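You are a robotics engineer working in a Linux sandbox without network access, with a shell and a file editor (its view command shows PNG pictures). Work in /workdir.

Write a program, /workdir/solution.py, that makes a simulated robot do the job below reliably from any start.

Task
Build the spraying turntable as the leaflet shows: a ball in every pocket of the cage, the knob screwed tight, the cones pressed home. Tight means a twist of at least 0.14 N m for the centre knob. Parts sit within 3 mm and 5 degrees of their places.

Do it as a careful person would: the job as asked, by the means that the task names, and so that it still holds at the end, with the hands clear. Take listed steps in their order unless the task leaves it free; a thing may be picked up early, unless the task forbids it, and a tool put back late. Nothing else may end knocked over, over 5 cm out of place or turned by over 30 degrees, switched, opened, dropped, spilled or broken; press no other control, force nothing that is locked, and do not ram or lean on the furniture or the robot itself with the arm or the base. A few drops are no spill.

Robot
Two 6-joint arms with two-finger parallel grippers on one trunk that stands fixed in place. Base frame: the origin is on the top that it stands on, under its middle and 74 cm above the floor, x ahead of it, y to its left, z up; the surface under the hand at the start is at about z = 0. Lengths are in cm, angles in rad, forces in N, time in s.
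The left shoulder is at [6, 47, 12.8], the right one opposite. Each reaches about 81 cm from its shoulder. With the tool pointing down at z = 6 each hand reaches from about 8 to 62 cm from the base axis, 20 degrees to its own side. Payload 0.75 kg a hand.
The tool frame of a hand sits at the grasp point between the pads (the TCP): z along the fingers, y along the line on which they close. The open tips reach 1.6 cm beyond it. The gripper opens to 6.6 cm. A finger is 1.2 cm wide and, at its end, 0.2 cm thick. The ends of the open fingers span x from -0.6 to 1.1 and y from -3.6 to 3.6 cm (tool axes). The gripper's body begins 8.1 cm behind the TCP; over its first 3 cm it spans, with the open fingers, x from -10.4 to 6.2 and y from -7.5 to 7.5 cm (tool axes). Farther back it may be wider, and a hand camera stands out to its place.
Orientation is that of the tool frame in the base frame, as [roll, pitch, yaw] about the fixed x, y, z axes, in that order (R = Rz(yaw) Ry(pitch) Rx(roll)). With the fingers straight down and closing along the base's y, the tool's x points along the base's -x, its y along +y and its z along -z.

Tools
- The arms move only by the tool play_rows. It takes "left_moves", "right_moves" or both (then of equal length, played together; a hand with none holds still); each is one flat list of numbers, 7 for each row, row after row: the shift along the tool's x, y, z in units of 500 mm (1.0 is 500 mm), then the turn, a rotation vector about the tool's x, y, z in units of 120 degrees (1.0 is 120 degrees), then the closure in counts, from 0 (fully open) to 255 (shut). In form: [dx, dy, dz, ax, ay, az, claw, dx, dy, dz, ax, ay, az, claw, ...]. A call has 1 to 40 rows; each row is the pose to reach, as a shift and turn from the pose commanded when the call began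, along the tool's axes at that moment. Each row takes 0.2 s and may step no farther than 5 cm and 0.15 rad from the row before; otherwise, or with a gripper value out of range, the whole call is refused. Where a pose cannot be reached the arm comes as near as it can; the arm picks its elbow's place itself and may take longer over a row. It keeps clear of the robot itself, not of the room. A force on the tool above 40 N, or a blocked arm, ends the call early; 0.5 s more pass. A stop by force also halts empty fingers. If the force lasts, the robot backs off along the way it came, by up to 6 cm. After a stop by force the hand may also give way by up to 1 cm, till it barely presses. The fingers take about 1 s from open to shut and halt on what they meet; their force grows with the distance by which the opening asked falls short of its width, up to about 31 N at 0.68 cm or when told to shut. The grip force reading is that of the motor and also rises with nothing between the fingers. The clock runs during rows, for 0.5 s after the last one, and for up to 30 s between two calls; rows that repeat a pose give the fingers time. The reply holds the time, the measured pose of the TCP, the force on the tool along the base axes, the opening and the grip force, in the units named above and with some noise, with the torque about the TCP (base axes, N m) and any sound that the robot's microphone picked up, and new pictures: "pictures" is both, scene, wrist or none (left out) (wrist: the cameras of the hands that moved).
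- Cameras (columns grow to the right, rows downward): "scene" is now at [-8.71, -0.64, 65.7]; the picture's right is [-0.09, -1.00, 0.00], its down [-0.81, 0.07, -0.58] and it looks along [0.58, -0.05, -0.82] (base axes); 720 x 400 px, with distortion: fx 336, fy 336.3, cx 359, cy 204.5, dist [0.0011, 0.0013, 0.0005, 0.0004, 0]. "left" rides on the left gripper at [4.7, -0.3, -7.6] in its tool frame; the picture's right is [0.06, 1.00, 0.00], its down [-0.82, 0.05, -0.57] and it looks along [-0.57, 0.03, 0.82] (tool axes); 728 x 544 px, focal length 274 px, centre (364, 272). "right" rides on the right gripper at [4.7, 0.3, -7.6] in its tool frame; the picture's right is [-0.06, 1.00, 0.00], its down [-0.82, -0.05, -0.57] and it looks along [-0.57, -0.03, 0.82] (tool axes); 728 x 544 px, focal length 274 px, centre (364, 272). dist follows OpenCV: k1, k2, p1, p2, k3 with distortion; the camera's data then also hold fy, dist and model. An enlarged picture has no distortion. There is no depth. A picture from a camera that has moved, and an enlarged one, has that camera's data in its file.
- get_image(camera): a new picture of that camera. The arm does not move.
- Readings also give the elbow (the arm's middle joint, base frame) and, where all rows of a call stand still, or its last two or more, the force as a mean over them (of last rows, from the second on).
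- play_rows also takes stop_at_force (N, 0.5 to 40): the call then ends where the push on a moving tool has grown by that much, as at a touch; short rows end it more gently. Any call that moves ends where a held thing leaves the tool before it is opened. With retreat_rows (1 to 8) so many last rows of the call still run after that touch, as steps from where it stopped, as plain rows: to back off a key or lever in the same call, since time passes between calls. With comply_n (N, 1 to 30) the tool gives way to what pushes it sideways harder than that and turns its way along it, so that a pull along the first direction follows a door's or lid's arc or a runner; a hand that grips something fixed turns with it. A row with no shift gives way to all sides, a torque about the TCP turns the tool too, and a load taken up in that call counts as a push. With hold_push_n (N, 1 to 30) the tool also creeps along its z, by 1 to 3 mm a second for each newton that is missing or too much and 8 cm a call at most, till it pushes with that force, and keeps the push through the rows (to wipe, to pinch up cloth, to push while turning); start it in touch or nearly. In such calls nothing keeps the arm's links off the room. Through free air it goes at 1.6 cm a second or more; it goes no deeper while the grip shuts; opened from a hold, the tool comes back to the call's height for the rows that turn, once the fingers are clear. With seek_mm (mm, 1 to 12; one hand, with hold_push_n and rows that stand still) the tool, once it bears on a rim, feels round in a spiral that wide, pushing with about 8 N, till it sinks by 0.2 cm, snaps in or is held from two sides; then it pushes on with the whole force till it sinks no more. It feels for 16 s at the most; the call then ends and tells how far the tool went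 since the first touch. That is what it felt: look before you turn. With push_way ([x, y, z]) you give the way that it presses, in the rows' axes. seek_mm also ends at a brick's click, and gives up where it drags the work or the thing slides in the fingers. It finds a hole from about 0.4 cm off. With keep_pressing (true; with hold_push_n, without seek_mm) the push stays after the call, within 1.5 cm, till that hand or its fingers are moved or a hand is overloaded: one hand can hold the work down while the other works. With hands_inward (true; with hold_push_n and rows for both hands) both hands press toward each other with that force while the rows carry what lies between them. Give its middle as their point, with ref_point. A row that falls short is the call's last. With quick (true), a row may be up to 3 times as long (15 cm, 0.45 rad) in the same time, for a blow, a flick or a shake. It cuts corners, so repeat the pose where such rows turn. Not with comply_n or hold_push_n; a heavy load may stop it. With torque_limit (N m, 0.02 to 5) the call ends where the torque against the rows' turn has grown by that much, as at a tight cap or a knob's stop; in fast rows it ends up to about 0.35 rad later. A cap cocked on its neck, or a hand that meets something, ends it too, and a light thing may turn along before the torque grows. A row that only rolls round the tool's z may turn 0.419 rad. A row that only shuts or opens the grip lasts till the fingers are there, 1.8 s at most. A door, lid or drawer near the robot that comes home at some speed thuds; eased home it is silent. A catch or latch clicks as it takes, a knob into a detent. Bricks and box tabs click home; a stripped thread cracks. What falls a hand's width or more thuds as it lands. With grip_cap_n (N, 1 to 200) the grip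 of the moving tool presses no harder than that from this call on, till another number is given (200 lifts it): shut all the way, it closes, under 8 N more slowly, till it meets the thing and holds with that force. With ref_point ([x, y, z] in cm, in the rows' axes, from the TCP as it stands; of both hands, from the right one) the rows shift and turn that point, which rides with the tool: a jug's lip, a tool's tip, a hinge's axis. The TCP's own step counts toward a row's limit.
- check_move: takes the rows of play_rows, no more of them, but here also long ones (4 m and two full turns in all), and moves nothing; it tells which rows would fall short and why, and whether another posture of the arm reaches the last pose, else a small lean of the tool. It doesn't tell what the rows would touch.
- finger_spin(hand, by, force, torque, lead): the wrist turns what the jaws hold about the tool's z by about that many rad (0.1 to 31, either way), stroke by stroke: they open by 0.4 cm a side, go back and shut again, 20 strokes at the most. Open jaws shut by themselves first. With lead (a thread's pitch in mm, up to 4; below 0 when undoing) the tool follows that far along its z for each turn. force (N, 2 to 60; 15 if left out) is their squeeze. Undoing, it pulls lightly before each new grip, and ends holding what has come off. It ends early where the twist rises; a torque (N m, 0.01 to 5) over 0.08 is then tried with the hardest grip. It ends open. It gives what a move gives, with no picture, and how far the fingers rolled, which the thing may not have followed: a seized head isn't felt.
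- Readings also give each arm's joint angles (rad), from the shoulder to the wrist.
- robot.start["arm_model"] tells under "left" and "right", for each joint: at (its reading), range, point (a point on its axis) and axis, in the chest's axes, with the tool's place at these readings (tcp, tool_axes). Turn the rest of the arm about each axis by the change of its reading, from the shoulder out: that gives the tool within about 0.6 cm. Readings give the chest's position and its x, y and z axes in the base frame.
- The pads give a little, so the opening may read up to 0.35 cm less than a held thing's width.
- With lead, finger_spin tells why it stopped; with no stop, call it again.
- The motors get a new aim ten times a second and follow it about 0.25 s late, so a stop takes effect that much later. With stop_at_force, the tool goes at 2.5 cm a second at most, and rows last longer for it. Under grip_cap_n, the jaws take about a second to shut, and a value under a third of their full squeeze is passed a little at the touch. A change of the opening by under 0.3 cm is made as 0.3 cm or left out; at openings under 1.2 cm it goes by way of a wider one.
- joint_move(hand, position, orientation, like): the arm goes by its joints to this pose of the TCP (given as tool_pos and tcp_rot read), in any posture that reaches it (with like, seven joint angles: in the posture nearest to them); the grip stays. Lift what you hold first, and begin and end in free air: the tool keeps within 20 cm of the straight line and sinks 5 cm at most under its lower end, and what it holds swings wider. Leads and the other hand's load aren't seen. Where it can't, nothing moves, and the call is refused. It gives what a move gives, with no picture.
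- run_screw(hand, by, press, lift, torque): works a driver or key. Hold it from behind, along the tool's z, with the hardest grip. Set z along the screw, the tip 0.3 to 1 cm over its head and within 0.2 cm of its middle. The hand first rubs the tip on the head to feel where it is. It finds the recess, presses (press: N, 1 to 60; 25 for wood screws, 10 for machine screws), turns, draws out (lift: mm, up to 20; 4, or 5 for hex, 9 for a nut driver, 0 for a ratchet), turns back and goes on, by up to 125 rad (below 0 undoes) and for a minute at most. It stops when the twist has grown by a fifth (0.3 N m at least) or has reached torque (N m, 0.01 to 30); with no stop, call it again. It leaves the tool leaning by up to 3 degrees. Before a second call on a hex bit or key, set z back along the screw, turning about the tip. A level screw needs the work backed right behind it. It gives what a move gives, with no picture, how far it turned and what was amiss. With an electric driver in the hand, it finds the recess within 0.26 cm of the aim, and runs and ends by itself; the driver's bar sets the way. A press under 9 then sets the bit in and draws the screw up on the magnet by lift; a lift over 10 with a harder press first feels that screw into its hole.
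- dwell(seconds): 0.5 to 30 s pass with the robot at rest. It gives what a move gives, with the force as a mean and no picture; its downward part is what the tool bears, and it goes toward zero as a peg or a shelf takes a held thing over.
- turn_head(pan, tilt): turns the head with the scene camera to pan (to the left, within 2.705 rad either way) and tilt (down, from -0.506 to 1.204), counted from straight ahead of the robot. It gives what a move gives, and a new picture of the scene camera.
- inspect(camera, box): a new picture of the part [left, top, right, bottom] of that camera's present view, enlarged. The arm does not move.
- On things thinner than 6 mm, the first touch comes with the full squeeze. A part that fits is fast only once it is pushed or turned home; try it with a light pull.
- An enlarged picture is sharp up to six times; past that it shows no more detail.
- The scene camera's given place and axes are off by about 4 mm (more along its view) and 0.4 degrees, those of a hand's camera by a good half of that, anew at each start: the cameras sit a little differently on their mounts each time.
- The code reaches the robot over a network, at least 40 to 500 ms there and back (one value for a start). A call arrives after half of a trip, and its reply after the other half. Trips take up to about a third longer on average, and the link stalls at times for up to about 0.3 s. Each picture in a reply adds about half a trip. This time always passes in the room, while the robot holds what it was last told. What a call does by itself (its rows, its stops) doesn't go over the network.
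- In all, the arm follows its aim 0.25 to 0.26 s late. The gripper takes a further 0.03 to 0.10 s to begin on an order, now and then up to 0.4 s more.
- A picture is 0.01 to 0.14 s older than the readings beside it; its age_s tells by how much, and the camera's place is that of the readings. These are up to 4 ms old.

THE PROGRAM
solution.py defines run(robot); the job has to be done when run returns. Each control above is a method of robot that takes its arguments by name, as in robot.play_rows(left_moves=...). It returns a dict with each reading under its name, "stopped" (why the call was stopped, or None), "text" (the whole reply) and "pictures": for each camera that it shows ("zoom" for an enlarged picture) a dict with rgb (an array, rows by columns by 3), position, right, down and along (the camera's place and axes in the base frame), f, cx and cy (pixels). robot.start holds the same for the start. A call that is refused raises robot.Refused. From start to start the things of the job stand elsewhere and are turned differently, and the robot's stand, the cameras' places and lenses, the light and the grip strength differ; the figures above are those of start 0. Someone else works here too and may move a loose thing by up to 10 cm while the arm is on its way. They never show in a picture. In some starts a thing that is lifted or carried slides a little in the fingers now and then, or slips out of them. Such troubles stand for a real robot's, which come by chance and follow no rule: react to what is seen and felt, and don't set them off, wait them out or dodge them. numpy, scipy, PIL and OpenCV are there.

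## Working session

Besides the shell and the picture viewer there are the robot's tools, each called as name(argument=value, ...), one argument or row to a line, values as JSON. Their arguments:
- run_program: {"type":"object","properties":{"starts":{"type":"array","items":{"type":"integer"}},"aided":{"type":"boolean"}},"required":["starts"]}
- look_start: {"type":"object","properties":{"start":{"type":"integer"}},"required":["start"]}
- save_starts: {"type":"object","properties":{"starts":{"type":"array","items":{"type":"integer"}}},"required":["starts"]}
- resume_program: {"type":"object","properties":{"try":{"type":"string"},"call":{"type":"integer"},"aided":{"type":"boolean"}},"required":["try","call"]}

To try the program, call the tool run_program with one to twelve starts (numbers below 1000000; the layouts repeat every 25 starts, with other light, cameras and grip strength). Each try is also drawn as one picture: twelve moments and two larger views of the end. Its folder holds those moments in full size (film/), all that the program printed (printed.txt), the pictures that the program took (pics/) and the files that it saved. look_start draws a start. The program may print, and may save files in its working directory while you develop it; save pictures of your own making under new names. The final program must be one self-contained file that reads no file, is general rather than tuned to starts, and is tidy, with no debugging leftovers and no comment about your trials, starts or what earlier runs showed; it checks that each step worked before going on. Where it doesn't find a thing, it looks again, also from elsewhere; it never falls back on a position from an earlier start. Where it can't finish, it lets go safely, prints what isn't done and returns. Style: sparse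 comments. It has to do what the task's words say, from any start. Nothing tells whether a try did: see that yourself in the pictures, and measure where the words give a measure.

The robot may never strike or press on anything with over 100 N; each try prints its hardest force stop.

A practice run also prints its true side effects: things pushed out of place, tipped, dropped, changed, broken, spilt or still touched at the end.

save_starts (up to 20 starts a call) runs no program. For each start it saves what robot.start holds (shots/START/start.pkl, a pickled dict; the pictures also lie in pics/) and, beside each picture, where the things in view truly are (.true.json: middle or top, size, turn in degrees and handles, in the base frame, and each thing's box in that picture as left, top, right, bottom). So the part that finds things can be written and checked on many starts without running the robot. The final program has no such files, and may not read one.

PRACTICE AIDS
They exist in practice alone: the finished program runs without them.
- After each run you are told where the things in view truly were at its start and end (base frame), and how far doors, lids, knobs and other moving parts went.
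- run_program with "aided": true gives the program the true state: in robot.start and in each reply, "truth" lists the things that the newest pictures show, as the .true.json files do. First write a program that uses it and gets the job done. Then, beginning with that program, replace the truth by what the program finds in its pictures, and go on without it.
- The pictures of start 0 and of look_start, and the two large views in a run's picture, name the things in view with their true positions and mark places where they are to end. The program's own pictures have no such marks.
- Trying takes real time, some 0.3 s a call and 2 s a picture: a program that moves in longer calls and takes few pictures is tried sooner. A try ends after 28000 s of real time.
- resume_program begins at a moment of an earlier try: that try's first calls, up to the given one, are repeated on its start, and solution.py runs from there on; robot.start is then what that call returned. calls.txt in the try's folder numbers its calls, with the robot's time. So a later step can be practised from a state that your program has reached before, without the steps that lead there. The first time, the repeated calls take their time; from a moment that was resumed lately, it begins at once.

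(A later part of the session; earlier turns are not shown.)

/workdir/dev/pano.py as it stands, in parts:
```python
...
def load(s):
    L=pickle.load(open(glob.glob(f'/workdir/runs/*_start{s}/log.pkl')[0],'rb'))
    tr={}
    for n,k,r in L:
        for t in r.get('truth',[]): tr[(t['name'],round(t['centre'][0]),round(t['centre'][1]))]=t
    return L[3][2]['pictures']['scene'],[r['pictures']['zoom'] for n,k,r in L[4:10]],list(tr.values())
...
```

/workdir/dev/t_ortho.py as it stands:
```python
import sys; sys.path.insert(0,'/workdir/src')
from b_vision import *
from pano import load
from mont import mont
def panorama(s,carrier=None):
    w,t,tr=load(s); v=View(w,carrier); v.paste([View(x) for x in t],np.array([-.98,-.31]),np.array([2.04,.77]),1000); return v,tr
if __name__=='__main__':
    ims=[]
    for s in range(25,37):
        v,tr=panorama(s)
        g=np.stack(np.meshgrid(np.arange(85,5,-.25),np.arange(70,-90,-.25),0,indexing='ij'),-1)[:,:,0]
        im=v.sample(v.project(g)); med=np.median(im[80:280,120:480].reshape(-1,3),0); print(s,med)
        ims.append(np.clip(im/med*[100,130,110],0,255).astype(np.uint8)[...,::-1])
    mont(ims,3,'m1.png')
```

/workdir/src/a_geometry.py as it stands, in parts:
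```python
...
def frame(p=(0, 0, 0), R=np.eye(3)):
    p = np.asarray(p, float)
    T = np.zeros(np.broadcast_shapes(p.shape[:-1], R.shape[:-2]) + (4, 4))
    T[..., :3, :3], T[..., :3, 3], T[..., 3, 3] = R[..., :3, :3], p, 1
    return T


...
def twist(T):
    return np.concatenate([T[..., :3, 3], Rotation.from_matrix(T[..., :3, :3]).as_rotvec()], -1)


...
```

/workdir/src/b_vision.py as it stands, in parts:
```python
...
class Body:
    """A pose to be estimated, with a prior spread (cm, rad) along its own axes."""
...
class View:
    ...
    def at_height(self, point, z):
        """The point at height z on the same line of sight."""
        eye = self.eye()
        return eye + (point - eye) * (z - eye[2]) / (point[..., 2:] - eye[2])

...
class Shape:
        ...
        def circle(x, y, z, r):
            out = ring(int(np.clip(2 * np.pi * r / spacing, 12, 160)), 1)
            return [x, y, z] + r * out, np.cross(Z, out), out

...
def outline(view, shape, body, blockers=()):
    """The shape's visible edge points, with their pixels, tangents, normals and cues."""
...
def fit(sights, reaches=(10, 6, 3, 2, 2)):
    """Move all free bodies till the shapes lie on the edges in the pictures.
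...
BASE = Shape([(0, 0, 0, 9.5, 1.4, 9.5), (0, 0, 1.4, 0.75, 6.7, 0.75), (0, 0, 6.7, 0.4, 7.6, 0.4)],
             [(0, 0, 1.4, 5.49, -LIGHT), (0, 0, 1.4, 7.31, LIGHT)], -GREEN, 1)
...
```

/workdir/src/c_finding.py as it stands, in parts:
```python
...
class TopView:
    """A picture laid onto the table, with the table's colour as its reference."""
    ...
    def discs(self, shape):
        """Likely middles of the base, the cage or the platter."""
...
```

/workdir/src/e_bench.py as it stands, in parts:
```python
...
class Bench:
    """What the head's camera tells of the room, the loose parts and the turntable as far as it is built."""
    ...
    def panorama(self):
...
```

```bash
cd /workdir && cat src/d_arm.py dev/tail.py dev/build.py dev/guard.py dev/mont.py
```

```text
from c_finding import *  #dev


# ---------------------------------------------------------------- the arms

FULL_WIDTH = 6.6
ERROR_SPREAD = np.repeat([0.05, 0.7, 0.012, 0.25, 0.005], [6, 3, 3, 3, 3])


class Chain:
    """A six-joint arm with a spherical wrist, measured off the robot's own arm model."""

    def __init__(self, start, name):
        model, used, chest = start['arm_model'][name], [0, 1, 3, 4, 5, 6], np.array(start['chest axes']).T
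        at, self.limits = np.array(model['at'])[used], np.array(model['range'])[used]
        point = np.array(model['point'])[used] @ chest.T + start['chest position']
        axis = unit(np.array(model['axis'])[used] @ chest.T)
        upper, fore = point[2] - point[1], point[4] - point[2]
        hand = chest @ model['tcp'] + start['chest position'] - point[4]
        ahead = np.cross(axis[1], Z)
        self.shoulder, self.upper, self.fore, self.hand = point[1], norm(upper), norm(fore), norm(hand)
        self.signs = np.sign([axis[0, 2], 1, 1, axis[3] @ fore, 1, axis[5] @ hand])
        self.lean = np.arctan2(upper @ ahead, upper[2]) - at[1]
        self.bend = np.arctan2(fore @ ahead, fore[2]) - at[1] - at[2]

    def links(self, q):
        """Tool pose, joint axes and points on them, for one posture or many."""
        a = np.moveaxis(q * self.signs, -1, 0)
        R1 = about(Z, a[0])
        R2, R3 = R1 @ about(Y, a[1] + self.lean), R1 @ about(Y, a[1] + a[2] + self.bend)
        R4 = R3 @ about(Z, a[3])
        R5 = R4 @ about(Y, a[4])
        elbow = self.shoulder + self.upper * R2[..., 2]
        wrist, shoulder = elbow + self.fore * R3[..., 2], self.shoulder + 0 * elbow
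        axes = np.stack([R1[..., 2], R1[..., 1], R1[..., 1], R3[..., 2], R4[..., 1], R5[..., 2]], -2)
        tool = frame(wrist + self.hand * R5[..., 2], R5 @ about(Z, a[5]))
        return tool, axes * self.signs[:, None], np.stack([shoulder, shoulder, elbow, wrist, wrist, wrist], -2)

    def forward(self, q):
        return self.links(q)[0]

    def levers(self, q):
        """How fast each joint raises the tool."""
        tool, axes, points = self.links(q)
        return np.cross(axes, tool[..., None, :3, 3] - points)[..., 2]

    def inverse(self, T):
        """The posture with the elbow up and the wrist bent down; NaN out of reach."""
        R = T[..., :3, :3]
        w = T[..., :3, 3] - self.hand * R[..., 2] - self.shoulder
        heading = np.arctan2(w[..., 1], w[..., 0])
        cos = (norm(w) ** 2 - self.upper ** 2 - self.fore ** 2) / (2 * self.upper * self.fore)
        knee = np.arccos(np.clip(cos, -1, 1))
        rise = np.arccos(unit(w)[..., 2]) - np.arctan2(self.fore * np.sin(knee), self.upper + self.fore * np.cos(knee))
        M = np.swapaxes(about(Z, heading) @ about(Y, rise + knee), -1, -2) @ R
        q = np.stack([heading, rise - self.lean, knee + self.lean - self.bend, np.arctan2(M[..., 1, 2], M[..., 0, 2]),
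                      np.arccos(np.clip(M[..., 2, 2], -1, 1)), np.arctan2(M[..., 2, 1], -M[..., 2, 0])], -1)
        return np.where((abs(cos) < 1)[..., None], q * self.signs, np.nan)


class Arm:
    """Moves a hand to true poses, allowing for the errors of its readings and for its joints' sag and friction."""

    def __init__(self, robot, name):
        self.robot, self.name, self.chain = robot, name, Chain(robot.start, name)
        self.error, self.error_cov, self.sightings = np.zeros(18), np.diag(ERROR_SPREAD ** 2), []
        self.claw, self.load, self.held, self.parked, self.gains = 0, None, None, False, 1.0
        self.note(robot.start)
        self.command, self.way, self.trim = self.q, np.zeros(6), np.zeros(6)
        self.camera = inv(self.chain.forward(self.q)) @ camera_pose(robot.start['pictures'][name])
        self.sag_and_friction = np.array([[0, 0.025, 0.009, 0.042, 0.03, 0], [0.003, 0.013, 0.003, 0.002, 0.003, 0.003]]).T
        self.evidence = np.tile(np.diag([0.3, 3.0]), (6, 1, 1))

    def note(self, reply):
        rotation = Rotation.from_euler('xyz', reply[self.name + '_tcp_rot']).as_matrix()
        self.q = self.chain.inverse(frame(reply[self.name + '_tool_pos'], rotation))
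        if np.isnan(self.q).any():
            self.q = np.delete(reply[self.name + '_joint angles'], 2)
        self.width = reply[self.name + '_width']

    # The readings are off by an offset of each joint, of the arm's foot and of the camera on its mount.

    def foot(self, error):
        return frame(self.chain.shoulder) @ untwist(error[6:12]) @ frame(-self.chain.shoulder)

    def pose(self, q=None):
        return self.foot(self.error) @ self.chain.forward((self.q if q is None else q) + self.error[:6])

    def posture(self, T):
        return self.chain.inverse(inv(self.foot(self.error)) @ T) - self.error[:6]

    def camera_model(self, q):
        """Where the camera's mount is in these postures, and how that changes with the errors."""
        def mount(e):
            return self.foot(e) @ self.chain.forward(q + e[:6]) @ untwist(e[12:])

        here = mount(self.error)
        return here, np.stack([twist(inv(here) @ mount(self.error + 1e-4 * e)) / 1e-4 for e in np.eye(18)], -1)

    def learn(self, hand):
        """Refit the errors with one more sighting of the hand's true pose."""
        floor = np.diag(np.repeat([0.03, 0.0015], 3) ** 2)
        self.sightings.append((self.q, hand.T @ untwist(self.error[12:]), inv(np.linalg.cholesky(hand.cov + floor))))
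        q, seen, root = (np.array(a) for a in zip(*self.sightings))
        for step in range(6):
            here, J = self.camera_model(q)
            miss = (root @ twist(inv(here) @ seen)[..., None])[..., 0]
            weight = 1 / np.sqrt(1 + (miss ** 2).sum(1) / 15 * min(step, 1))[:, None]
            A, prior = (root @ J * weight[..., None]).reshape(-1, 18), ERROR_SPREAD ** -2
            self.error_cov = inv(A.T @ A + np.diag(prior))
            self.error = self.error + self.error_cov @ (A.T @ (miss * weight).ravel() - prior * self.error)
        say('learn', self.name, (miss ** 2).sum(1), self.error[:6] * 1e3, self.error[12:15])  #dev

    def look(self, spread=(0,) * 6, box=None):
        """A picture from the hand, and the hand as a body that carries it."""
        if box is None:
            picture = self.robot.get_image(camera=self.name)['pictures'][self.name]
        else:
            picture = self.robot.inspect(camera=self.name, box=box)['pictures']['zoom']
        read = camera_pose(picture) @ inv(self.camera)
        self.q = self.chain.inverse(read)
        hand = Body(self.pose(), spread)
        return View(picture, hand, read @ inv(untwist(self.error[12:])), self.gains), hand

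    # Moving.

    def lead_terms(self, q, way):
        return np.stack([self.chain.levers(q) / 50, way], -1)

    def follow(self, path, pace=3.5, **options):
        """Go through these postures, with the command leading each joint by what it sags and sticks."""
        steps, ways = np.diff(np.r_[[self.q], path], axis=0), []
        for step in steps:
            self.way = self.way + np.clip(abs(step) / 0.002, 0, 1) * (np.sign(step) - self.way)
            ways.append(self.way)
        lead = (self.lead_terms(path, np.array(ways)) * self.sag_and_friction).sum(-1) + self.trim
        self.play(np.r_[[self.command], path + lead], pace, **options)

    def play(self, commands, pace, **options):
        poses = self.chain.forward(commands)
        steps = twist(inv(poses[:-1]) @ poses[1:])
        time = np.r_[0, np.cumsum(np.maximum(norm(steps[:, :3]) / pace, norm(steps[:, 3:]) / 0.13) + 1e-9)]
        knots = np.arange(int(time[-1] + 1) + 2)
        speed = np.minimum(np.minimum(knots[1:], knots[:0:-1]), 2)
        when = np.cumsum(speed) / speed.sum() * time[-1]
        rows = np.array([np.interp(when, time, joint) for joint in commands.T]).T
        for k in range(0, len(rows), 40):
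            self.send(rows[k:k + 40], **options)

    def send(self, commands, **options):
        moves = twist(inv(self.chain.forward(self.command)) @ self.chain.forward(commands))
        rows = np.c_[moves[:, :3] / 50, moves[:, 3:] / np.radians(120), np.full(len(moves), self.claw)]
        self.parked = False
        reply = self.robot.play_rows(**{self.name + '_moves': rows.ravel().tolist()}, **options)
        self.note(reply)
        self.command = commands[-1]
        if reply['stopped'] or 'out of reach' in reply['text']:
            self.command = self.q
            raise Setback(f"the {self.name} arm stopped: {reply['stopped'] or 'out of reach'}")
        return reply

    def jump(self, T):
        """Go by the joints to this pose as read, which also makes the command known."""
        angles = Rotation.from_matrix(T[:3, :3]).as_euler('xyz')
        self.command = self.chain.inverse(T)
        self.note(self.robot.joint_move(hand=self.name, position=T[:3, 3].tolist(), orientation=angles.tolist(),
                                        like=np.insert(self.command, 2, 0).tolist()))

    def straight(self, start, goal, n=8):
        turned = twist(inv(start) @ goal)[3:]
        t = np.arange(1, n + 1)[:, None] / n
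        path = self.posture(frame(start[:3, 3] + t * (goal - start)[:3, 3], start[:3, :3] @ turn(t * turned)))
        if not (abs(np.diff(np.r_[[self.posture(start)], path], axis=0)) < 0.6).all():
            raise Setback('a pose is out of reach')
        return path

    def go(self, goal, pace=1.5):
        self.follow(self.straight(self.pose(), goal), pace)

    def travel(self, path):
        self.trim = np.zeros(6)
        self.follow(path)
        terms, miss = self.lead_terms(self.q, self.way), np.clip(path[-1] - self.q, -0.015, 0.015)
        say('arrive', self.name, 1e3 * (path[-1] - self.q), self.way, 1e3 * self.sag_and_friction.T.ravel())  #dev
        if self.load is None:
            self.evidence += terms[:, :, None] * terms[:, None]
            change = np.linalg.solve(self.evidence, (terms * miss[:, None])[..., None])[..., 0]
            self.sag_and_friction += change
            miss = miss - (terms * change).sum(1)
        self.trim = miss * [0.7, 1, 0.7, 0.5, 0.5, 0.7]

    def miss(self, goal):
        """How far the point between the fingertips is from where it would be at the goal."""
        return apply(goal, 1.5 * Z) - apply(self.pose(), 1.5 * Z)

    def settle(self, goal, across, height=0.15, tries=6):
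        """Go to a pose close by, and nudge the hand till it is there."""
        for _ in range(tries):
            miss = self.miss(goal)
            say('   settle', miss * 10, 1e3 * (self.posture(goal) - self.q))  #dev
            if norm(miss[:2]) < across and abs(miss[2]) < height:
                return True
            aim = shifted(goal, -miss[2] * Z) if abs(miss[2]) < height * 0.6 else goal
            self.go(aim, 1.0)
            self.trim = np.clip(self.trim + 0.6 * (self.posture(aim) - self.q), -0.03, 0.03)
        return False

    def set_opening(self, width):
        self.claw = int(np.clip(255 * (1 - width / FULL_WIDTH), 0, 255))

    def grip(self, width):
        self.set_opening(width)
        self.send(self.command[None])

    # The room that the arm takes.

    def spheres(self, q, opening, loaded=False):
        """Centres, radii and wanted clearances of spheres that cover the arm and what it holds."""
        finger = [(x, 0.15, 1.3, 0.3, 0.35) for x in (-0.35, 0.35)] + [(x, 0.4, 0, 0.5, 0.5) for x in (-0.4, 0.5)]
        finger += [(0.2, 0.8, -2, 1.2, 0.6), (0.3, 1.5, -4.5, 1.9, 0.8), (0.3, 1.8, -7, 2.3, 1)]
        hand = [(x, side * (opening / 2 + y), *rest) for x, y, *rest in finger for side in (-1, 1)]
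        hand += [(x, y, -10, 2, 1.5) for x in (-1.2, 1.2) for y in (-5.8, -2, 2, 5.8)]
        hand += [(4.8, 0, -9.4, 1.8, 1.2), (-5, 0, -11, 2.4, 1.5), (-8.8, -1, -11, 2.3, 1.2), (-8.8, 1, -11, 2.3, 1.2),
                 (0, 0, -14, 4.2, 1.5), (0, 0, -19, 4, 1.5)]
        if loaded and self.load:
            hand += [(*p, r, 1.2) for p, r in zip(apply(self.held, self.load.bulk[:, :3]), self.load.bulk[:, 3])]
        hand = np.array(hand)
        tool, axes, points = self.chain.links(q + self.error[:6])
        elbow, wrist, upper = points[:, 2], points[:, 3], points[:, 2] - points[:, 1]
        links = [elbow - 0.2 * np.cross(axes[:, 1], upper)] + [elbow + t * (wrist - elbow) for t in (0.25, 0.5, 0.75)]
        centres = np.concatenate([hand[:, :3] @ np.swapaxes(tool[:, :3, :3], 1, 2) + tool[:, None, :3, 3], np.stack(links, 1)], 1)
        return apply(self.foot(self.error), centres), np.r_[hand[:, 3], [3.5] * 4], np.r_[hand[:, 4], [1.5] * 4]

    def cost(self, q, opening, blocks, loaded=False):
        """How unfit each posture is: 1 is a little awkward, 10 and more is near or in a collision."""
        cost, ok = np.full(len(q), np.inf), ~np.isnan(q).any(1)
        if not ok.any():
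            return cost
        q = q[ok]
        centres, radii, wanted = self.spheres(q, opening, loaded)
        gap = centres[..., 2] - radii
        lowest, radii = gap - wanted, np.broadcast_to(radii, gap.shape)
        for block in blocks:
            near = lowest < block.top
            gap[near] = np.minimum(gap[near], block.distance(centres[near]) - radii[near])
        crowding = 12 * (np.maximum(1 - gap / wanted, 0) ** 2).max(1)
        low, high = self.chain.limits.T + [[0.15], [-0.15]]
        low, high = np.maximum(low, [-9, -9, 0.3, -2.3, 0.55, -9]), np.minimum(high, [9, 9, 9, 2.3, 9, 9])
        strain = 10 * (np.maximum(np.maximum(low - q, q - high), 0) / [0.1, 0.1, 0.25, 0.5, 0.25, 0.1]) ** 2
        cost[ok] = crowding + strain.sum(1)
        return cost

    def route(self, goal, blocks, opening, drop=2.0):
        """A clear path that ends with a short descent onto the goal."""
        above = shifted(goal, drop * Z)
        if np.isnan(self.posture(above)).any():
            above = goal
        t = np.arange(1, 25)[:, None] / 24
        direct = self.q + t * (self.posture(above) - self.q)
        if np.isnan(direct).any():
            raise Setback('a pose is out of reach')
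        poses, bump = self.pose(direct), np.minimum(2 * np.sin(np.pi * t), 1)
        inward = unit((self.chain.shoulder - poses[:, :3, 3]) * [1, 1, 0])
        best, least = direct, np.inf
        for lift, pull in [(0, 0)] + [(a, b) for a in (0, 2.5, 5, 9, 14, 20) for b in (0, 5, 12) if a or b]:
            path = self.posture(shifted(poses, bump * (lift * Z + pull * inward))) if lift or pull else direct
            if (abs(np.diff(np.r_[[self.q], path], axis=0)) < 0.5).all():
                cost = self.cost(path, opening, blocks, True).sum() + 0.15 * (lift + pull)
                if cost < least:
                    best, least = path, cost
            if least < 0.3:
                break
        say('route', self.name, goal[:3, 3], least, best[-1])  #dev
        return np.r_[best, self.straight(above, goal, 4)]

# ---- development hooks
import sys as _sys, pickle as _pickle, time as _time, traceback as _tb, os as _os, io as _io
_sys.path.insert(0, '/workdir/dev')
from guard import Guard as _Guard
np.set_printoptions(suppress=True, precision=2, linewidth=250)
_S = {'n': 0, 'robot': None, 'base': 0}
def _calls(): return _S['base'] + len(_S['robot'].log) - 1 if _S['robot'] else 0
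def say(*a):
    with open('log.txt', 'a') as f:
        print('%d' % _calls(), *[('%.2f' % x if isinstance(x, float) else ' '.join(str(x).split())) for x in a], file=f)
def show(name, view, items):
    im = np.clip(view.rgb, 0, 255).astype(np.uint8)[..., ::-1].copy()
    for shape, body in items:
        for u in outline(view, shape, body)[1]:
            cv2.circle(im, tuple(int(x * 16) for x in u), 9, (0, 0, 255), -1, cv2.LINE_AA, 4)
    _S['n'] += 1
    _os.makedirs('seen', exist_ok=True); cv2.imwrite('seen/%03d_%d_%s.jpg' % (_calls(), _S['n'] % 10, name), im, [1, 92])
_KINDS = {k: v for k, v in globals().items() if isinstance(v, (Kind, Shape, Sphere))}
class _P(_pickle.Pickler):
    def persistent_id(s, o):
        if o is _S['robot']: return 'robot'
        if isinstance(o, type) and o.__module__ == __name__: return 'class ' + o.__name__
        for k, v in _KINDS.items():
            if o is v: return k
class _U(_pickle.Unpickler):
    def persistent_load(s, k): return _S['robot'] if k == 'robot' else globals()[k.split()[-1]]
def mark(job, name):
    say('=====', name, 'clock', [r['clock'] for _, _, r in _S['robot'].log if 'clock' in r][-1], 'real', _time.time() - _S['robot'].t0)
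    _os.makedirs('state', exist_ok=True)
    with open('state/%d.pkl' % _calls(), 'wb') as f: _P(f).dump(job)
def _load(path):
    _S['base'] = int(_os.path.basename(path)[:-4])
    return _U(open(path, 'rb')).load()
_run = run
def run(robot):
    robot = _S['robot'] = _Guard(robot, total=3000, idle=120)
    try:
        if '_trial' in globals(): _trial(robot)
        else: _run(robot)
    except Exception:
        say(_tb.format_exc()); print(_tb.format_exc()[-900:])
    finally:
        say('end real', _time.time() - robot.t0)
        _pickle.dump([(n, k, {a: ({c: {x: y for x, y in p.items() if x != 'rgb'} for c, p in b.items()} if a == 'pictures' else b) for a, b in r.items()}) for n, k, r in robot.log], open('log.pkl', 'wb'))
import sys,glob,re
mode=sys.argv[1]
lines=[l for f in sorted(glob.glob('/workdir/src/[a-z]_*.py')) for l in open(f).read().splitlines(True)]
lines=[l for l in lines if not re.match(r'from [a-z]_\w+ import',l)]
if mode=='final':
    s=''.join(l for l in lines if not l.rstrip().endswith('#dev'))
    s=re.sub(r'\n{4,}','\n\n\n',s).rstrip()+'\n'
else:
    s=''.join(lines)+open('/workdir/dev/tail.py').read()
    if len(sys.argv)>2: s+=open(sys.argv[2]).read()
compile(s,'solution.py','exec'); open('/workdir/solution.py','w').write(s)
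import os, sys, threading, time, traceback, pickle
class Guard:
    """Development wrapper: logs the calls and kills the try if it hangs."""
    def __init__(s, robot, total=2400, idle=120):
        s.robot, s.start, s.Refused = robot, robot.start, robot.Refused
        s.t0 = s.last = time.time(); s.busy = False; s.log = [('start', {}, robot.start)]
        main = threading.current_thread().ident
        def watch():
            while True:
                time.sleep(2)
                now = time.time()
                if now - s.t0 > total or (not s.busy and now - s.last > idle):
                    print('WATCHDOG', ''.join(traceback.format_stack(sys._current_frames()[main])[-6:]), flush=True)
                    s.save(); os._exit(3)
        threading.Thread(target=watch, daemon=True).start()
    def save(s):
        pickle.dump(s.log, open('log.pkl', 'wb'))
    def __getattr__(s, name):
        def call(**k):
            s.busy = True
            try: r = getattr(s.robot, name)(**k)
            finally: s.busy = False; s.last = time.time()
            s.log.append((name, k, r)); return r
        return call
import sys,cv2,numpy as np
def mont(files,cols,out,scale=1):
    ims=[cv2.imread(f) if isinstance(f,str) else f for f in files]
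    if scale!=1: ims=[cv2.resize(i,None,fx=scale,fy=scale,interpolation=cv2.INTER_AREA if scale<1 else cv2.INTER_CUBIC) for i in ims]
    h=max(i.shape[0] for i in ims);w=max(i.shape[1] for i in ims)
    rows=(len(ims)+cols-1)//cols
    M=np.zeros((rows*h,cols*w,3),np.uint8)
    for k,i in enumerate(ims):
        M[k//cols*h:k//cols*h+i.shape[0],k%cols*w:k%cols*w+i.shape[1]]=i
    cv2.imwrite(out,M)
if __name__=='__main__':
    mont(sys.argv[4:],int(sys.argv[2]),sys.argv[1],float(sys.argv[3]))
```

```bash
cd /workdir && cat src/f_job.py; cat dev/pano.py dev/t_find.py
```

```text
from e_bench import *  #dev


# ---------------------------------------------------------------- handling parts

PARKS = {'left': frame([36, 50, 32], DOWN), 'right': frame([36, -45, 34], DOWN)}
FIT_PLAN = 14.0


def standoff(tool):
    return shifted(tool, 2.5 * Z - 3 * tool[..., :3, 2])


class Handling:
    """Calibrating the arms, choosing grips, and taking parts up and setting them down."""

    def __init__(self, robot):
        self.robot, self.bench = robot, Bench(robot)
        self.arms = [Arm(robot, name) for name in PARKS]

    def travel(self, arm, goal, but=None):
        for other in self.arms:
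            if other is not arm:
                self.park(other)
        opening = FULL_WIDTH * (1 - arm.claw / 255) if arm.load is None else arm.load.width
        arm.travel(arm.route(goal, self.bench.blocks(but), opening))

    def park(self, arm):
        if not arm.parked:
            arm.travel(arm.route(PARKS[arm.name], self.bench.blocks(), arm.width, 0))
            arm.parked = True

    def survey(self):
        for arm in self.arms:
            self.park(arm)
        self.bench.survey()

    def calibrate(self, arm):
        """Look at the discs from the postures that tell most about the errors of the arm's readings."""
        bench = self.bench
        discs = [(bench.top.shape, Body(bench.stack))] + [(k.shape, Body(T)) for k in SEAT for T in bench.loose.get(k, [])]
        discs.sort(key=lambda d: norm(d[1].T[:3, 3] - arm.chain.shoulder))
        leans = turn([[0, 0, 0], [0, 0.6, 0], [0, -0.6, 0], [0.55, 0, 0], [-0.55, 0, 0]]) @ DOWN
        tools = np.concatenate([frame(body.T[:3, 3] + 2 * Z, SPINS[::2, None, :3, :3] @ leans).reshape(-1, 4, 4)
                                for _, body in discs[:2]]) @ frame([-0.5, 0, -12.5])
        q = arm.posture(tools)
        cost = arm.cost(q, FULL_WIDTH, bench.blocks())
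        for nudge in (*ring(4, 2.5), -3 * Z):
            cost += arm.cost(arm.posture(shifted(tools, nudge)), FULL_WIDTH, bench.blocks()) / 3
        tools, q, cost = tools[cost < 4], q[cost < 4], cost[cost < 4]
        for _ in range(12):
            if len(arm.sightings) >= 7:
                return
            J = arm.camera_model(q)[1] / np.repeat([0.06, 0.003], 3)[:, None]
            news = np.linalg.slogdet(np.eye(6) + J @ arm.error_cov @ np.swapaxes(J, 1, 2))[1]
            k = (news - cost - 0.7 * abs(q - arm.q).max(1)).argmax()
            cost[k] = np.inf
            self.travel(arm, tools[k])
            if not arm.sightings:
                gains = TopView(arm.look()[0]).gains
                arm.gains = arm.gains * gains / gains.mean()
            view, hand = arm.look((1.5, 1.5, 1.5, 0.1, 0.1, 0.1))
            near = [(view, shape, body) for shape, body in discs if norm(body.T[:3, 3] - hand.T[:3, 3]) < 25]
            near.sort(key=lambda s: norm(s[2].T[:3, 3] - apply(hand.T, 12 * Z)))
            J = arm.camera_model(arm.q[None])[1][0]
            doubt = np.sqrt(np.diag(J @ arm.error_cov @ J.T)[3:5].max())
            tries, steps = [], (0, -0.07, 0.07) if doubt > 0.02 else (0,)
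            for guess in [hand.prior @ frame(R=turn([a, b, 0])) for a in steps for b in steps]:
                hand.T = guess
                fit(near[:1], (20, 14, 9, 5))
                tries.append((fit(near, (5, 3, 2))[0], hand.T, hand.cov))
            share, hand.T, hand.cov = max(tries, key=lambda t: t[0])
            say('calibrate', arm.name, share, doubt, twist(inv(hand.prior) @ hand.T) * np.repeat([10, 57], 3), arm.gains)  #dev
            show('cal', view, [s[1:] for s in near])  #dev
            if share > 0.35:
                arm.learn(hand)
        raise Setback(f'the {arm.name} hand does not see the discs where the head does')

    # Choosing.

    def placings(self, arm, kind, held, goals, blocks):
        """Tool poses that put a held part at one of the goals, in any turn; their costs and their goals."""
        helds = frame(held[:3, 3], inv(kind.grips)) if kind is BALLS else held[None]
        tools = goals[:, None, None] @ SPINS[:, None] @ inv(helds)
        which = np.broadcast_to(np.arange(len(goals))[:, None, None], tools.shape[:3]).ravel()
        awkward = np.broadcast_to(kind.awkward * 2 if kind is BALLS else 0, tools.shape[:3]).ravel()
        tools = tools.reshape(-1, 4, 4)
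        cost = awkward + arm.cost(arm.posture(tools), kind.width + 1, blocks)
        return tools, cost + 0.5 * arm.cost(arm.posture(shifted(tools, 5 * Z)), kind.width + 1, blocks), which

    def onward(self, arm, kind, goals):
        """For each lean of the grip, the cost of putting the part at a goal."""
        blocks = self.bench.blocks()
        if kind is BALLS:
            return kind.awkward + self.placings(arm, kind, inv(kind.grips[0]), goals, blocks)[1].min()
        return np.array([awkward + self.placings(arm, kind, inv(grip), goals, blocks)[1].min() if awkward < 50 else np.inf
                         for grip, awkward in zip(kind.grips, kind.awkward)])

    def takings(self, arm, kind, part):
        """Grips on a part by turn and lean, and their costs."""
        grips, blocks = SPINS[:, None] @ kind.grips, self.bench.blocks(part)
        tools = part @ grips.reshape(-1, 4, 4)
        q = arm.posture(tools)
        cost = arm.cost(q, kind.opening, blocks) + 0.25 * np.nan_to_num(abs(q[:, 3:] - arm.q[3:]).max(1))
        ok = cost < 60
        cost[ok] += 0.5 * arm.cost(arm.posture(standoff(tools[ok])), kind.opening, blocks)
        return grips, cost.reshape(grips.shape[:2])

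    def direct_plan(self, kind, parts, onward):
        plans = []
        for arm, then in onward.items():
            for part in parts if then.min() < 100 else ():
                grips, cost = self.takings(arm, kind, part)
                k = np.unravel_index((cost + then).argmin(), cost.shape)
                plans.append(((cost + then)[k] + 0.5 * arm.parked, arm, part, grips[k], None))
        return min(plans, key=lambda p: p[0], default=(np.inf,))

    def free_places(self, kind, part=None):
        """Poses on bare table, well clear of everything, the ones that both arms reach first."""
        grid = np.stack(np.meshgrid(np.arange(16, 52, 2.0), np.arange(-40, 41, 2.0), 0), -1).reshape(-1, 3)
        room = np.min([b.distance(grid) for b in self.bench.blocks(part)], 0) - norm(kind.bulk[:, :2]).max()
        reach = np.max([norm(grid - arm.chain.shoulder) for arm in self.arms], 0)
        score, places = np.minimum(room, 8) - 0.35 * np.maximum(reach - 54, 0) - 50 * (room < 3), []
        for _ in range(3):
            places.append(grid[score.argmax()])
            score[norm(grid - places[-1]) < 10] = -np.inf
        if kind is not CONES:
            return frame(np.array(places) + BALL.radius * Z * (kind is BALLS))
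        return np.array([frame(p + 1.3 * Z) @ spin @ frame([-2.2, 0, 0], about(Y, np.pi / 2)) for p in places for spin in SPINS[::2]])

    def relay_plan(self, kind, parts, onward):
        """A plan that first lays a part where, and how, it can be taken for its goal."""
        plans = []
        for part in parts:
            places = self.free_places(kind, part)
            later = np.array([self.direct_plan(kind, [T], onward)[0] for T in places])
            best = later.argsort()[:4]
            for arm in self.arms:
                grips, cost = self.takings(arm, kind, part)
                cost = cost + kind.awkward % 50 * (kind is not CONES)
                for k in zip(*np.unravel_index(cost.argsort(None)[:8], cost.shape)):
                    _, down, which = self.placings(arm, kind, inv(grips[k]), shifted(places[best], 0.1 * Z), self.bench.blocks(part))
                    total = down + later[best][which]
                    plans.append((cost[k] + total.min(), arm, part, grips[k], places[best][which[total.argmin()]]))
            if min(p[0] for p in plans) < FIT_PLAN:
                break
        return min(plans, key=lambda p: p[0])

    def plan(self, kind, goals):
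        parts = self.bench.loose[kind]
        onward = {arm: self.onward(arm, kind, goals) for arm in self.arms}
        plan = self.direct_plan(kind, parts, onward)
        if plan[0] > FIT_PLAN:
            relay = self.relay_plan(kind, parts, onward)
            say('relay', plan[0], relay[0])  #dev
            plan = relay if relay[0] + 4 < plan[0] else plan
        if plan[0] > 45:
            raise Setback(f'no hand can get at the {kind.name}')
        say('plan', kind.name, plan[0], plan[1].name, plan[2][:3, 3], 'lean', np.arccos(-plan[3][2, 2]), plan[4] is not None and plan[4][:3, 3])  #dev
        return plan[1:]

    # Taking and setting down.

    def fetch(self, kind, goals):
        """Take up a part so that it can be put at one of the goals; gives the arm that holds it."""
        for _ in range(5):
            if not self.bench.loose.get(kind):
                raise Setback(f'no loose {kind.name} is to be seen')
            arm, part, grip, relay = self.plan(kind, goals)
            if self.take(arm, kind, part, grip):
                if relay is None:
                    return arm
                self.set_down(arm, relay[None])
        raise Setback(f'the {kind.name} could not be brought over')

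    def take(self, arm, kind, part, grip):
        """False where the part lies otherwise than planned for."""
        bench = self.bench
        arm.set_opening(kind.opening)
        self.travel(arm, standoff(part @ grip))
        view, _ = arm.look()
        seen = bench.recognise(view, kind, part)
        show('take', view, [(kind.shape, Body(part if seen is None else seen))])  #dev
        if seen is None:
            raise Setback(f'the {kind.name} is not where it was')
        bench.remove(kind, part)
        if seen[:3, 2] @ part[:3, 2] < 0.96 or norm(seen[:3, 3] - part[:3, 3]) > 1.6:
            bench.loose[kind].append(seen)
            return False
        tool = seen @ grip
        arm.go(shifted(tool, 1.2 * Z))
        arm.trim += 0.7 * (arm.posture(shifted(tool, 1.2 * Z)) - arm.q)
        arm.go(tool, 0.8)
        arm.settle(tool, 0.17, 0.17, 3)
        held = inv(arm.pose()) @ seen
        arm.grip(0)
        say('grip', arm.width, held[:3, 3])  #dev
        middle = apply(held, kind.middle) * [1, 0, 1]
        arm.load, arm.held = kind, frame(middle, swing(held[:3, 2], unit(held[:3, 2] * [1, 0, 1])) @ held[:3, :3]) @ frame(-kind.middle)
        self.check_hold(arm)
        arm.go(shifted(arm.pose(), 3.5 * Z), 1.2)
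        self.check_hold(arm)
        return True

    def check_hold(self, arm):
        if not -0.6 < arm.width - arm.load.width < 0.3:
            name, arm.load = arm.load.name, None
            raise Setback(f'the {name} is not in the fingers')

    def carry(self, arm, goals, hover):
        """Bring the held part over one of the goals; gives its number and the tool's pose there."""
        kind, blocks = arm.load, self.bench.blocks()
        tools, cost, which = self.placings(arm, kind, arm.held, goals, blocks)
        k = np.argmin(cost + 0.4 * np.nan_to_num(abs(arm.posture(tools) - arm.q).max(1)))
        say('carry', cost[k], which[k], tools[k][:3, 2])  #dev
        if cost[k] > 45:
            raise Setback(f'the {kind.name} cannot be brought to its place in this grip')
        self.travel(arm, shifted(tools[k], hover * Z))
        self.check_hold(arm)
        return which[k], tools[k]

    def let_go(self, arm, rise):
        width, arm.load = arm.load.width, None
        arm.grip(width + 1.1)
        arm.go(shifted(arm.pose(), rise * Z), 1.5)

    def set_down(self, arm, places):
        kind = arm.load
        k, tool = self.carry(arm, places, 1.5)
        arm.go(shifted(tool, 0.05 * Z), 0.6)
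        arm.settle(tool, 0.5, 0.1, 2)
        self.let_go(arm, 4.5)
        self.bench.loose[kind].append(places[k])

    def aim(self, arm, seat):
        """The tool pose that puts the held part on a seat of the top disc, by both cameras."""
        bench, kind = self.bench, arm.load
        wide = bench.stack_view()
        near, hand = arm.look((0.15, 0.15, 0.15, 0.005, 0.005, 0.005))
        stack = Body(bench.stack, (0.5, 0.5, 0.05, 0.003, 0.003, 0.2 * (bench.top is not BASES)))
        grip = Body(frame(apply(arm.held, kind.middle)), (0.25, 0.08, 0.25) + (0.015, 0.07, 0.015), hand)
        part = Body(frame(-arm.held[:3, :3] @ kind.middle, arm.held), (0, 0, 0, 0, 0, 0.05 * (kind in SEAT)), grip)
        sights = [bench.stack_sight(view, stack, (kind.shape, part)) for view in (near, wide)]
        sights += [(view, kind.shape, part) for view in ((near,) if kind is BALLS else (near, wide))]
        shares = fit(sights, (9, 6, 4, 3, 2, 2))
        say('aim', np.array(shares), 'hand', twist(inv(hand.prior) @ hand.T) * np.repeat([10, 57], 3), 'stack', twist(inv(stack.prior) @ stack.T) * np.repeat([10, 57], 3), 'grip', twist(inv(grip.prior) @ grip.T) * np.repeat([10, 57], 3))  #dev
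        for view in (near, wide): show('aim', view, [(bench.top.shape, stack), (kind.shape, part)])  #dev
        if max(shares[:2]) < 0.25:
            raise Setback('the turntable is not where it was')
        bench.restack(stack.T)
        arm.held = grip.T @ part.T
        goal, now = hand.prior @ inv(hand.T) @ stack.T @ frame(seat), hand.prior @ arm.held
        upright = np.eye(3) if kind is BALLS else swing(now[:3, 2], goal[:3, 2])
        return frame(goal[:3, 3], upright @ now[:3, :3]) @ inv(arm.held)


# ---------------------------------------------------------------- the leaflet's steps

class Job(Handling):

    def begin(self):
        for arm in self.arms:
            arm.jump(PARKS[arm.name])
            arm.parked = True
        self.survey()
        for arm in self.arms:
            self.calibrate(arm)

    def seats(self, points):
        return self.bench.stack @ frame(points)

    def fit_disc(self, kind):
        bench = self.bench
        seat, hover = (SEAT[kind] - SEAT[bench.top]) * Z, 8.5 - SEAT[kind]
        arm = self.fetch(kind, self.seats(seat[None]))
        self.carry(arm, self.seats(seat[None]), hover + 0.4)
        tool = self.aim(arm, seat)
        arm.go(shifted(tool, hover * Z), 0.8)
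        arm.settle(shifted(tool, hover * Z), 0.07, 0.3)
        tool = self.aim(arm, seat)
        arm.settle(shifted(tool, (hover - 0.5) * Z), 0.07, 0.2)
        for height in (hover - 2.9, 0.1):
            arm.go(shifted(tool, height * Z), 0.6)
            say('down', height, arm.miss(shifted(tool, height * Z)))  #dev
            if arm.miss(shifted(tool, height * Z))[2] < -0.8:
                raise Setback(f'the {kind.name} does not slide down the post')
        pose = arm.pose() @ arm.held
        self.let_go(arm, 9.5 - SEAT[kind] - 1.2)
        bench.top, bench.stack, bench.fitted = kind, levelled(pose, SEAT[kind]), []

    def fit_ball(self):
        bench = self.bench
        free = np.array([p for p in POCKETS if all(norm(p - T[:3, 3]) > 1 for _, T in bench.fitted)])
        seats = free + 0.45 * Z
        arm = self.fetch(BALLS, self.seats(seats))
        k, _ = self.carry(arm, self.seats(seats), 1.6)
        tool = self.aim(arm, seats[k])
        arm.go(shifted(tool, 0.7 * Z), 0.8)
        arm.settle(shifted(tool, 0.7 * Z), 0.15, 0.3, 3)
        arm.go(tool, 0.5)
        say('ball down', arm.miss(tool) * 10)  #dev
        self.let_go(arm, 5)
        bench.fitted.append((BALLS, frame(free[k])))


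def run(robot):
    job = Job(robot)
    job.begin()
    mark(job, 'cage')  #dev
    job.fit_disc(CAGES)
    for _ in range(8):
        mark(job, 'ball')  #dev
        job.fit_ball()
    mark(job, 'platter')  #dev
    job.fit_disc(PLATTERS)
    job.survey()
    mark(job, 'knob')  #dev
from vis import *
from mont import mont
import pickle,glob
def pano(wide,tiles,f=1000):
    whole=View(wide); lo,hi=np.array([-0.98,-0.31]),np.array([1.06,0.46])
    size=tuple(((hi-lo)*f).astype(int))
    def warp(v,im):
        k=f/v.f
        return cv2.warpAffine(im,np.array([[k,0,-lo[0]*f-k*v.c[0]],[0,k,-lo[1]*f-k*v.c[1]]]),size)
    ground=warp(whole,whole.rgb); total,weight=ground*1e-3,np.full(size[::-1],1e-3,np.float32)
    for t in tiles:
        v=View(t); im=warp(v,v.rgb); w=warp(v,cv2.distanceTransform(np.pad(np.ones(v.rgb.shape[:2],np.uint8),1),cv2.DIST_L1,3)[1:-1,1:-1])**2
        m=w[::8,::8]>4
        gain=np.median(ground[::8,::8][m]/(im[::8,::8][m]+1),0)
        total+=im*gain*w[...,None]; weight+=w
    whole.rgb,whole.f,whole.c,whole.size=total/weight[...,None],f,-lo*f,np.array(size)
    return whole
def load(s):
    L=pickle.load(open(glob.glob(f'/workdir/runs/*_start{s}/log.pkl')[0],'rb'))
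    tr={}
    for n,k,r in L:
        for t in r.get('truth',[]): tr[(t['name'],round(t['centre'][0]),round(t['centre'][1]))]=t
    return L[3][2]['pictures']['scene'],[r['pictures']['zoom'] for n,k,r in L[4:10]],list(tr.values())
if __name__=='__main__':
    ims=[]
    for s in (25,26,29):
        w,t,tr=load(s); v=pano(w,t); ims.append(np.clip(v.rgb,0,255).astype(np.uint8)[...,::-1])
    mont(ims,1,'m1.png',.8)
    for s in range(25,37):
        w,t,tr=load(s); print(s,w['f'],w['position'],[(x['name'][:14],x['centre'][:2],x['yaw']) for x in tr if 'leaf' in x['name']],len(tr))
    print(sorted({x['name'] for x in tr}))
import sys,time; sys.path.insert(0,'/workdir/src')
from c_finding import *
import c_finding
from t_ortho import panorama,mont
np.set_printoptions(suppress=True,precision=2,linewidth=200)
ims=[]
for s in map(int,sys.argv[1:]):
    cam=Body(frame([-8.66,0,65.73]),(.4,.4,.4,.007,.007,.007))
    from pano import load
    w,t,tr=load(s); v=View(w,cam,cam.T); v.paste([View(x) for x in t],np.array([-.98,-.31]),np.array([2.04,.77]),1000)
    t0=time.time(); top=TopView(v); fixed=top.walls(); top.rule_out(fixed); fixed+=top.leaflets(); top.rule_out(fixed[2:]); t1=time.time()
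    sp=cam.spread.copy(); cam.spread[:]=0; D={}; txt=''
    for name,sh,n in (('base',BASE,1),('cage',CAGE,8),('platter',PLATTER,4)):
        G=[frame(p*[1,1,0],about(Z,a)) for p in top.discs(sh) for a in (np.arange(0,2*np.pi/n-.01,.26) if n>1 else [0])]
        q,T=best_fit([v],sh,G,(2,2,1,.01,.01,.5),(12,8,5,3)); D[name]=(sh,Body(frame(T[:3,3]*[1,1,0],swing(T[:3,2],Z)@T[:3,:3]),FLAT)); txt+=' %s %.2f'%(name[0],q)+(str([g[:2,3] for g in G]) if q<.2 else '')
    cam.spread[:]=sp; q=fit([(v,sh,b) for sh,b in D.values()],(10,6,3,2,2)); cam.spread[:]=0; t2=time.time()
    top=TopView(v); fixed=top.walls(); top.rule_out(fixed); fixed+=top.leaflets()
    own=[Block((6,y),(0,0),14,14) for y in (47,-47)]
    top.rule_out(fixed+own+[Block(b.T[:3,3],(0,0),sh.solids[0,3],1.4) for sh,b in D.values()]+[Block(D['base'][1].T[:3,3],(0,0),1.2,8)])
    cl=top.clutter(); t3=time.time()
    out={}
    for name,f in (('steel ball',top.balls),('centre knob',top.knobs),('paint cone',lambda:top.cones([b for b in cl if b.top<2]))):
        SHARES.clear(); f(); out[name]=list(SHARES)
    print(s,'%.2f'%min(q),[(inv(b.back)[:2,3].astype(int).tolist()) for b in fixed[2:]],end='')
    for name,F in out.items():
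        truth=[x for x in tr if x['name']==name]; line=[]
        for q,T in F:
            c=apply(T,[0,0,{'s':0,'c':.9,'p':2.65}[name[0]]])
            x=min(truth,key=lambda x:norm(v.at_height(c,x['centre'][2])-x['centre'])); e=norm(v.at_height(c,x['centre'][2])-x['centre'])
            line.append('%d%s'%(100*q,'' if e<2 else 'F%s'%c[:2].astype(int))+('/%d:%d'%(np.degrees(np.arccos(np.clip(T[2,2],-1,1))),x['tilt']) if name[0]=='p' else ''))
        print(' |',' '.join(line),end='')
    print()
    im=np.dstack([top.b,top.g,top.r])*np.where(top.free,1,.6)[...,None]
    for b in cl+fixed: im[abs(b.distance(top.points*[1,1,0]))<.12]=(0,0,255)
    ims.append(np.clip(im,0,255).astype(np.uint8)[::-1,::-1])
mont(ims[:6],3,'m1.png',.4)
```

View /workdir/runs/010_start3/pics/003_scene.png

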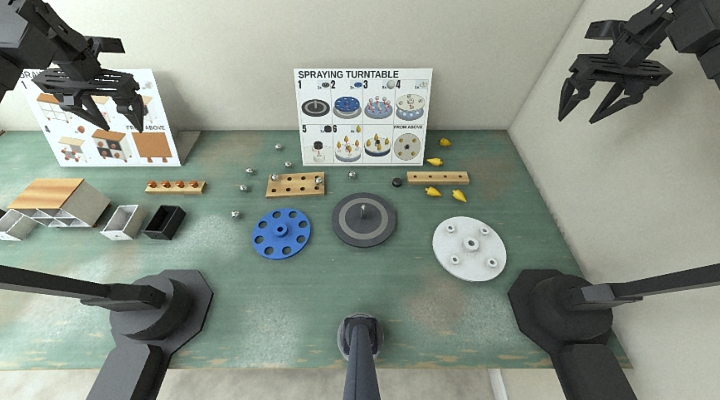

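```bash
cd /workdir && cat > dev/replay.py <<'EOF'
"""Offline replay of a try's replies (pictures from pics/)."""
import pickle,glob,os,cv2,numpy as np
class Replay:
    class Refused(Exception): pass
    def __init__(s,run,at=0):
        s.L=pickle.load(open(run+'/log.pkl','rb')); s.run=run; s.k=at
        nums=sorted({int(os.path.basename(f)[:3 if os.path.basename(f)[3]=='_' else 4]) for f in glob.glob(run+'/pics/*.png')})
        s.off=0
        withp=[i for i,(n,k,r) in enumerate(s.L) if r.get('pictures') and i>0]
        if withp: s.off=nums[-1]-withp[-1]
        s.start=s.reply(0)
    def reply(s,i):
        r=dict(s.L[i][2]); P={}
        for c,p in (r.get('pictures') or {}).items():
            f=s.run+'/pics/%03d_%s.png'%(i+s.off if i else 0,c)
            if os.path.exists(f): P[c]=dict(p,rgb=cv2.imread(f)[...,::-1].copy())
        r['pictures']=P; return r
    def __getattr__(s,name):
        def call(**k):
            s.k+=1
            assert s.L[s.k][0]==name,(s.k,s.L[s.k][0],name)
            return s.reply(s.k)
        return call
EOF
cat > /tmp/t.py <<'EOF'
import sys; sys.path[:0]=['/workdir/src','/workdir/dev']
from e_bench import *
from replay import Replay
np.set_printoptions(suppress=True,precision=2,linewidth=200)
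r=Replay('/workdir/runs/010_start3',2)
b=Bench(r); v=b.panorama(); top=TopView(v)
print(b.gains, top.gains, top.discs(BASE))
for g in top.discs(BASE):
    body=Body(frame(v.at_height(g,1)-Z),(2,2,1,.02,.02,.5))
    for reach in (12,8,5,3,2): print(reach, fit([(v,BASE,body)],(reach,)), twist(body.T))
im=np.clip(v.rgb,0,255).astype(np.uint8)[...,::-1].copy()
uv=outline(v,BASE,body)[1]
for u in uv: cv2.circle(im,tuple(int(x) for x in u),1,(0,0,255),-1)
c=uv.mean(0).astype(int); cv2.imwrite('m1.png',cv2.resize(im[c[1]-130:c[1]+130,c[0]-160:c[0]+160],None,fx=2,fy=2))
EOF
python3 /tmp/t.py
```

```text
[1.02 1.   0.98] [1.06 1.05 1.06] [array([33. , -1.5,  1.2]), array([ 4.38, 55.25,  1.2 ]), array([  7.38, -46.38,   1.2 ])]
12 [np.float64(0.8558139534883721)] [32.47 -1.32  0.22 -0.   -0.   -0.19]
8 [np.float64(0.3101851851851852)] [32.52 -1.31  0.21 -0.    0.   -0.31]
5 [np.float64(0.1087962962962963)] [32.72 -1.32 -0.08 -0.    0.   -0.31]
3 [np.float64(0.11162790697674418)] [32.69 -1.32 -0.03 -0.    0.   -0.28]
2 [np.float64(0.17209302325581396)] [32.67 -1.32  0.02 -0.    0.   -0.23]
12 [np.float64(0.012269938650306749)] [ 4.57 55.25 -0.07 -0.    0.    0.  ]
8 [np.float64(0.018072289156626505)] [ 4.75 55.04 -0.12 -0.    0.   -0.  ]
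5 [np.float64(0.05847953216374269)] [ 4.77 54.94 -0.1  -0.    0.    0.  ]
3 [np.float64(0.05263157894736842)] [ 4.78 54.96 -0.13 -0.    0.   -0.  ]
2 [np.float64(0.05263157894736842)] [ 4.8  55.04 -0.19 -0.    0.    0.02]
12 [np.float64(0.041044776119402986)] [  7.33 -46.98  -0.21   0.     0.     0.03]
8 [np.float64(0.041666666666666664)] [  7.22 -46.96   0.     0.     0.    -0.08]
5 [np.float64(0.04182509505703422)] [  7.21 -46.88   0.02   0.    -0.     0.09]
3 [np.float64(0.05343511450381679)] [  7.26 -46.88   0.04  -0.     0.    -0.03]
2 [np.float64(0.05303030303030303)] [  7.25 -46.89   0.06   0.     0.    -0.  ]
```

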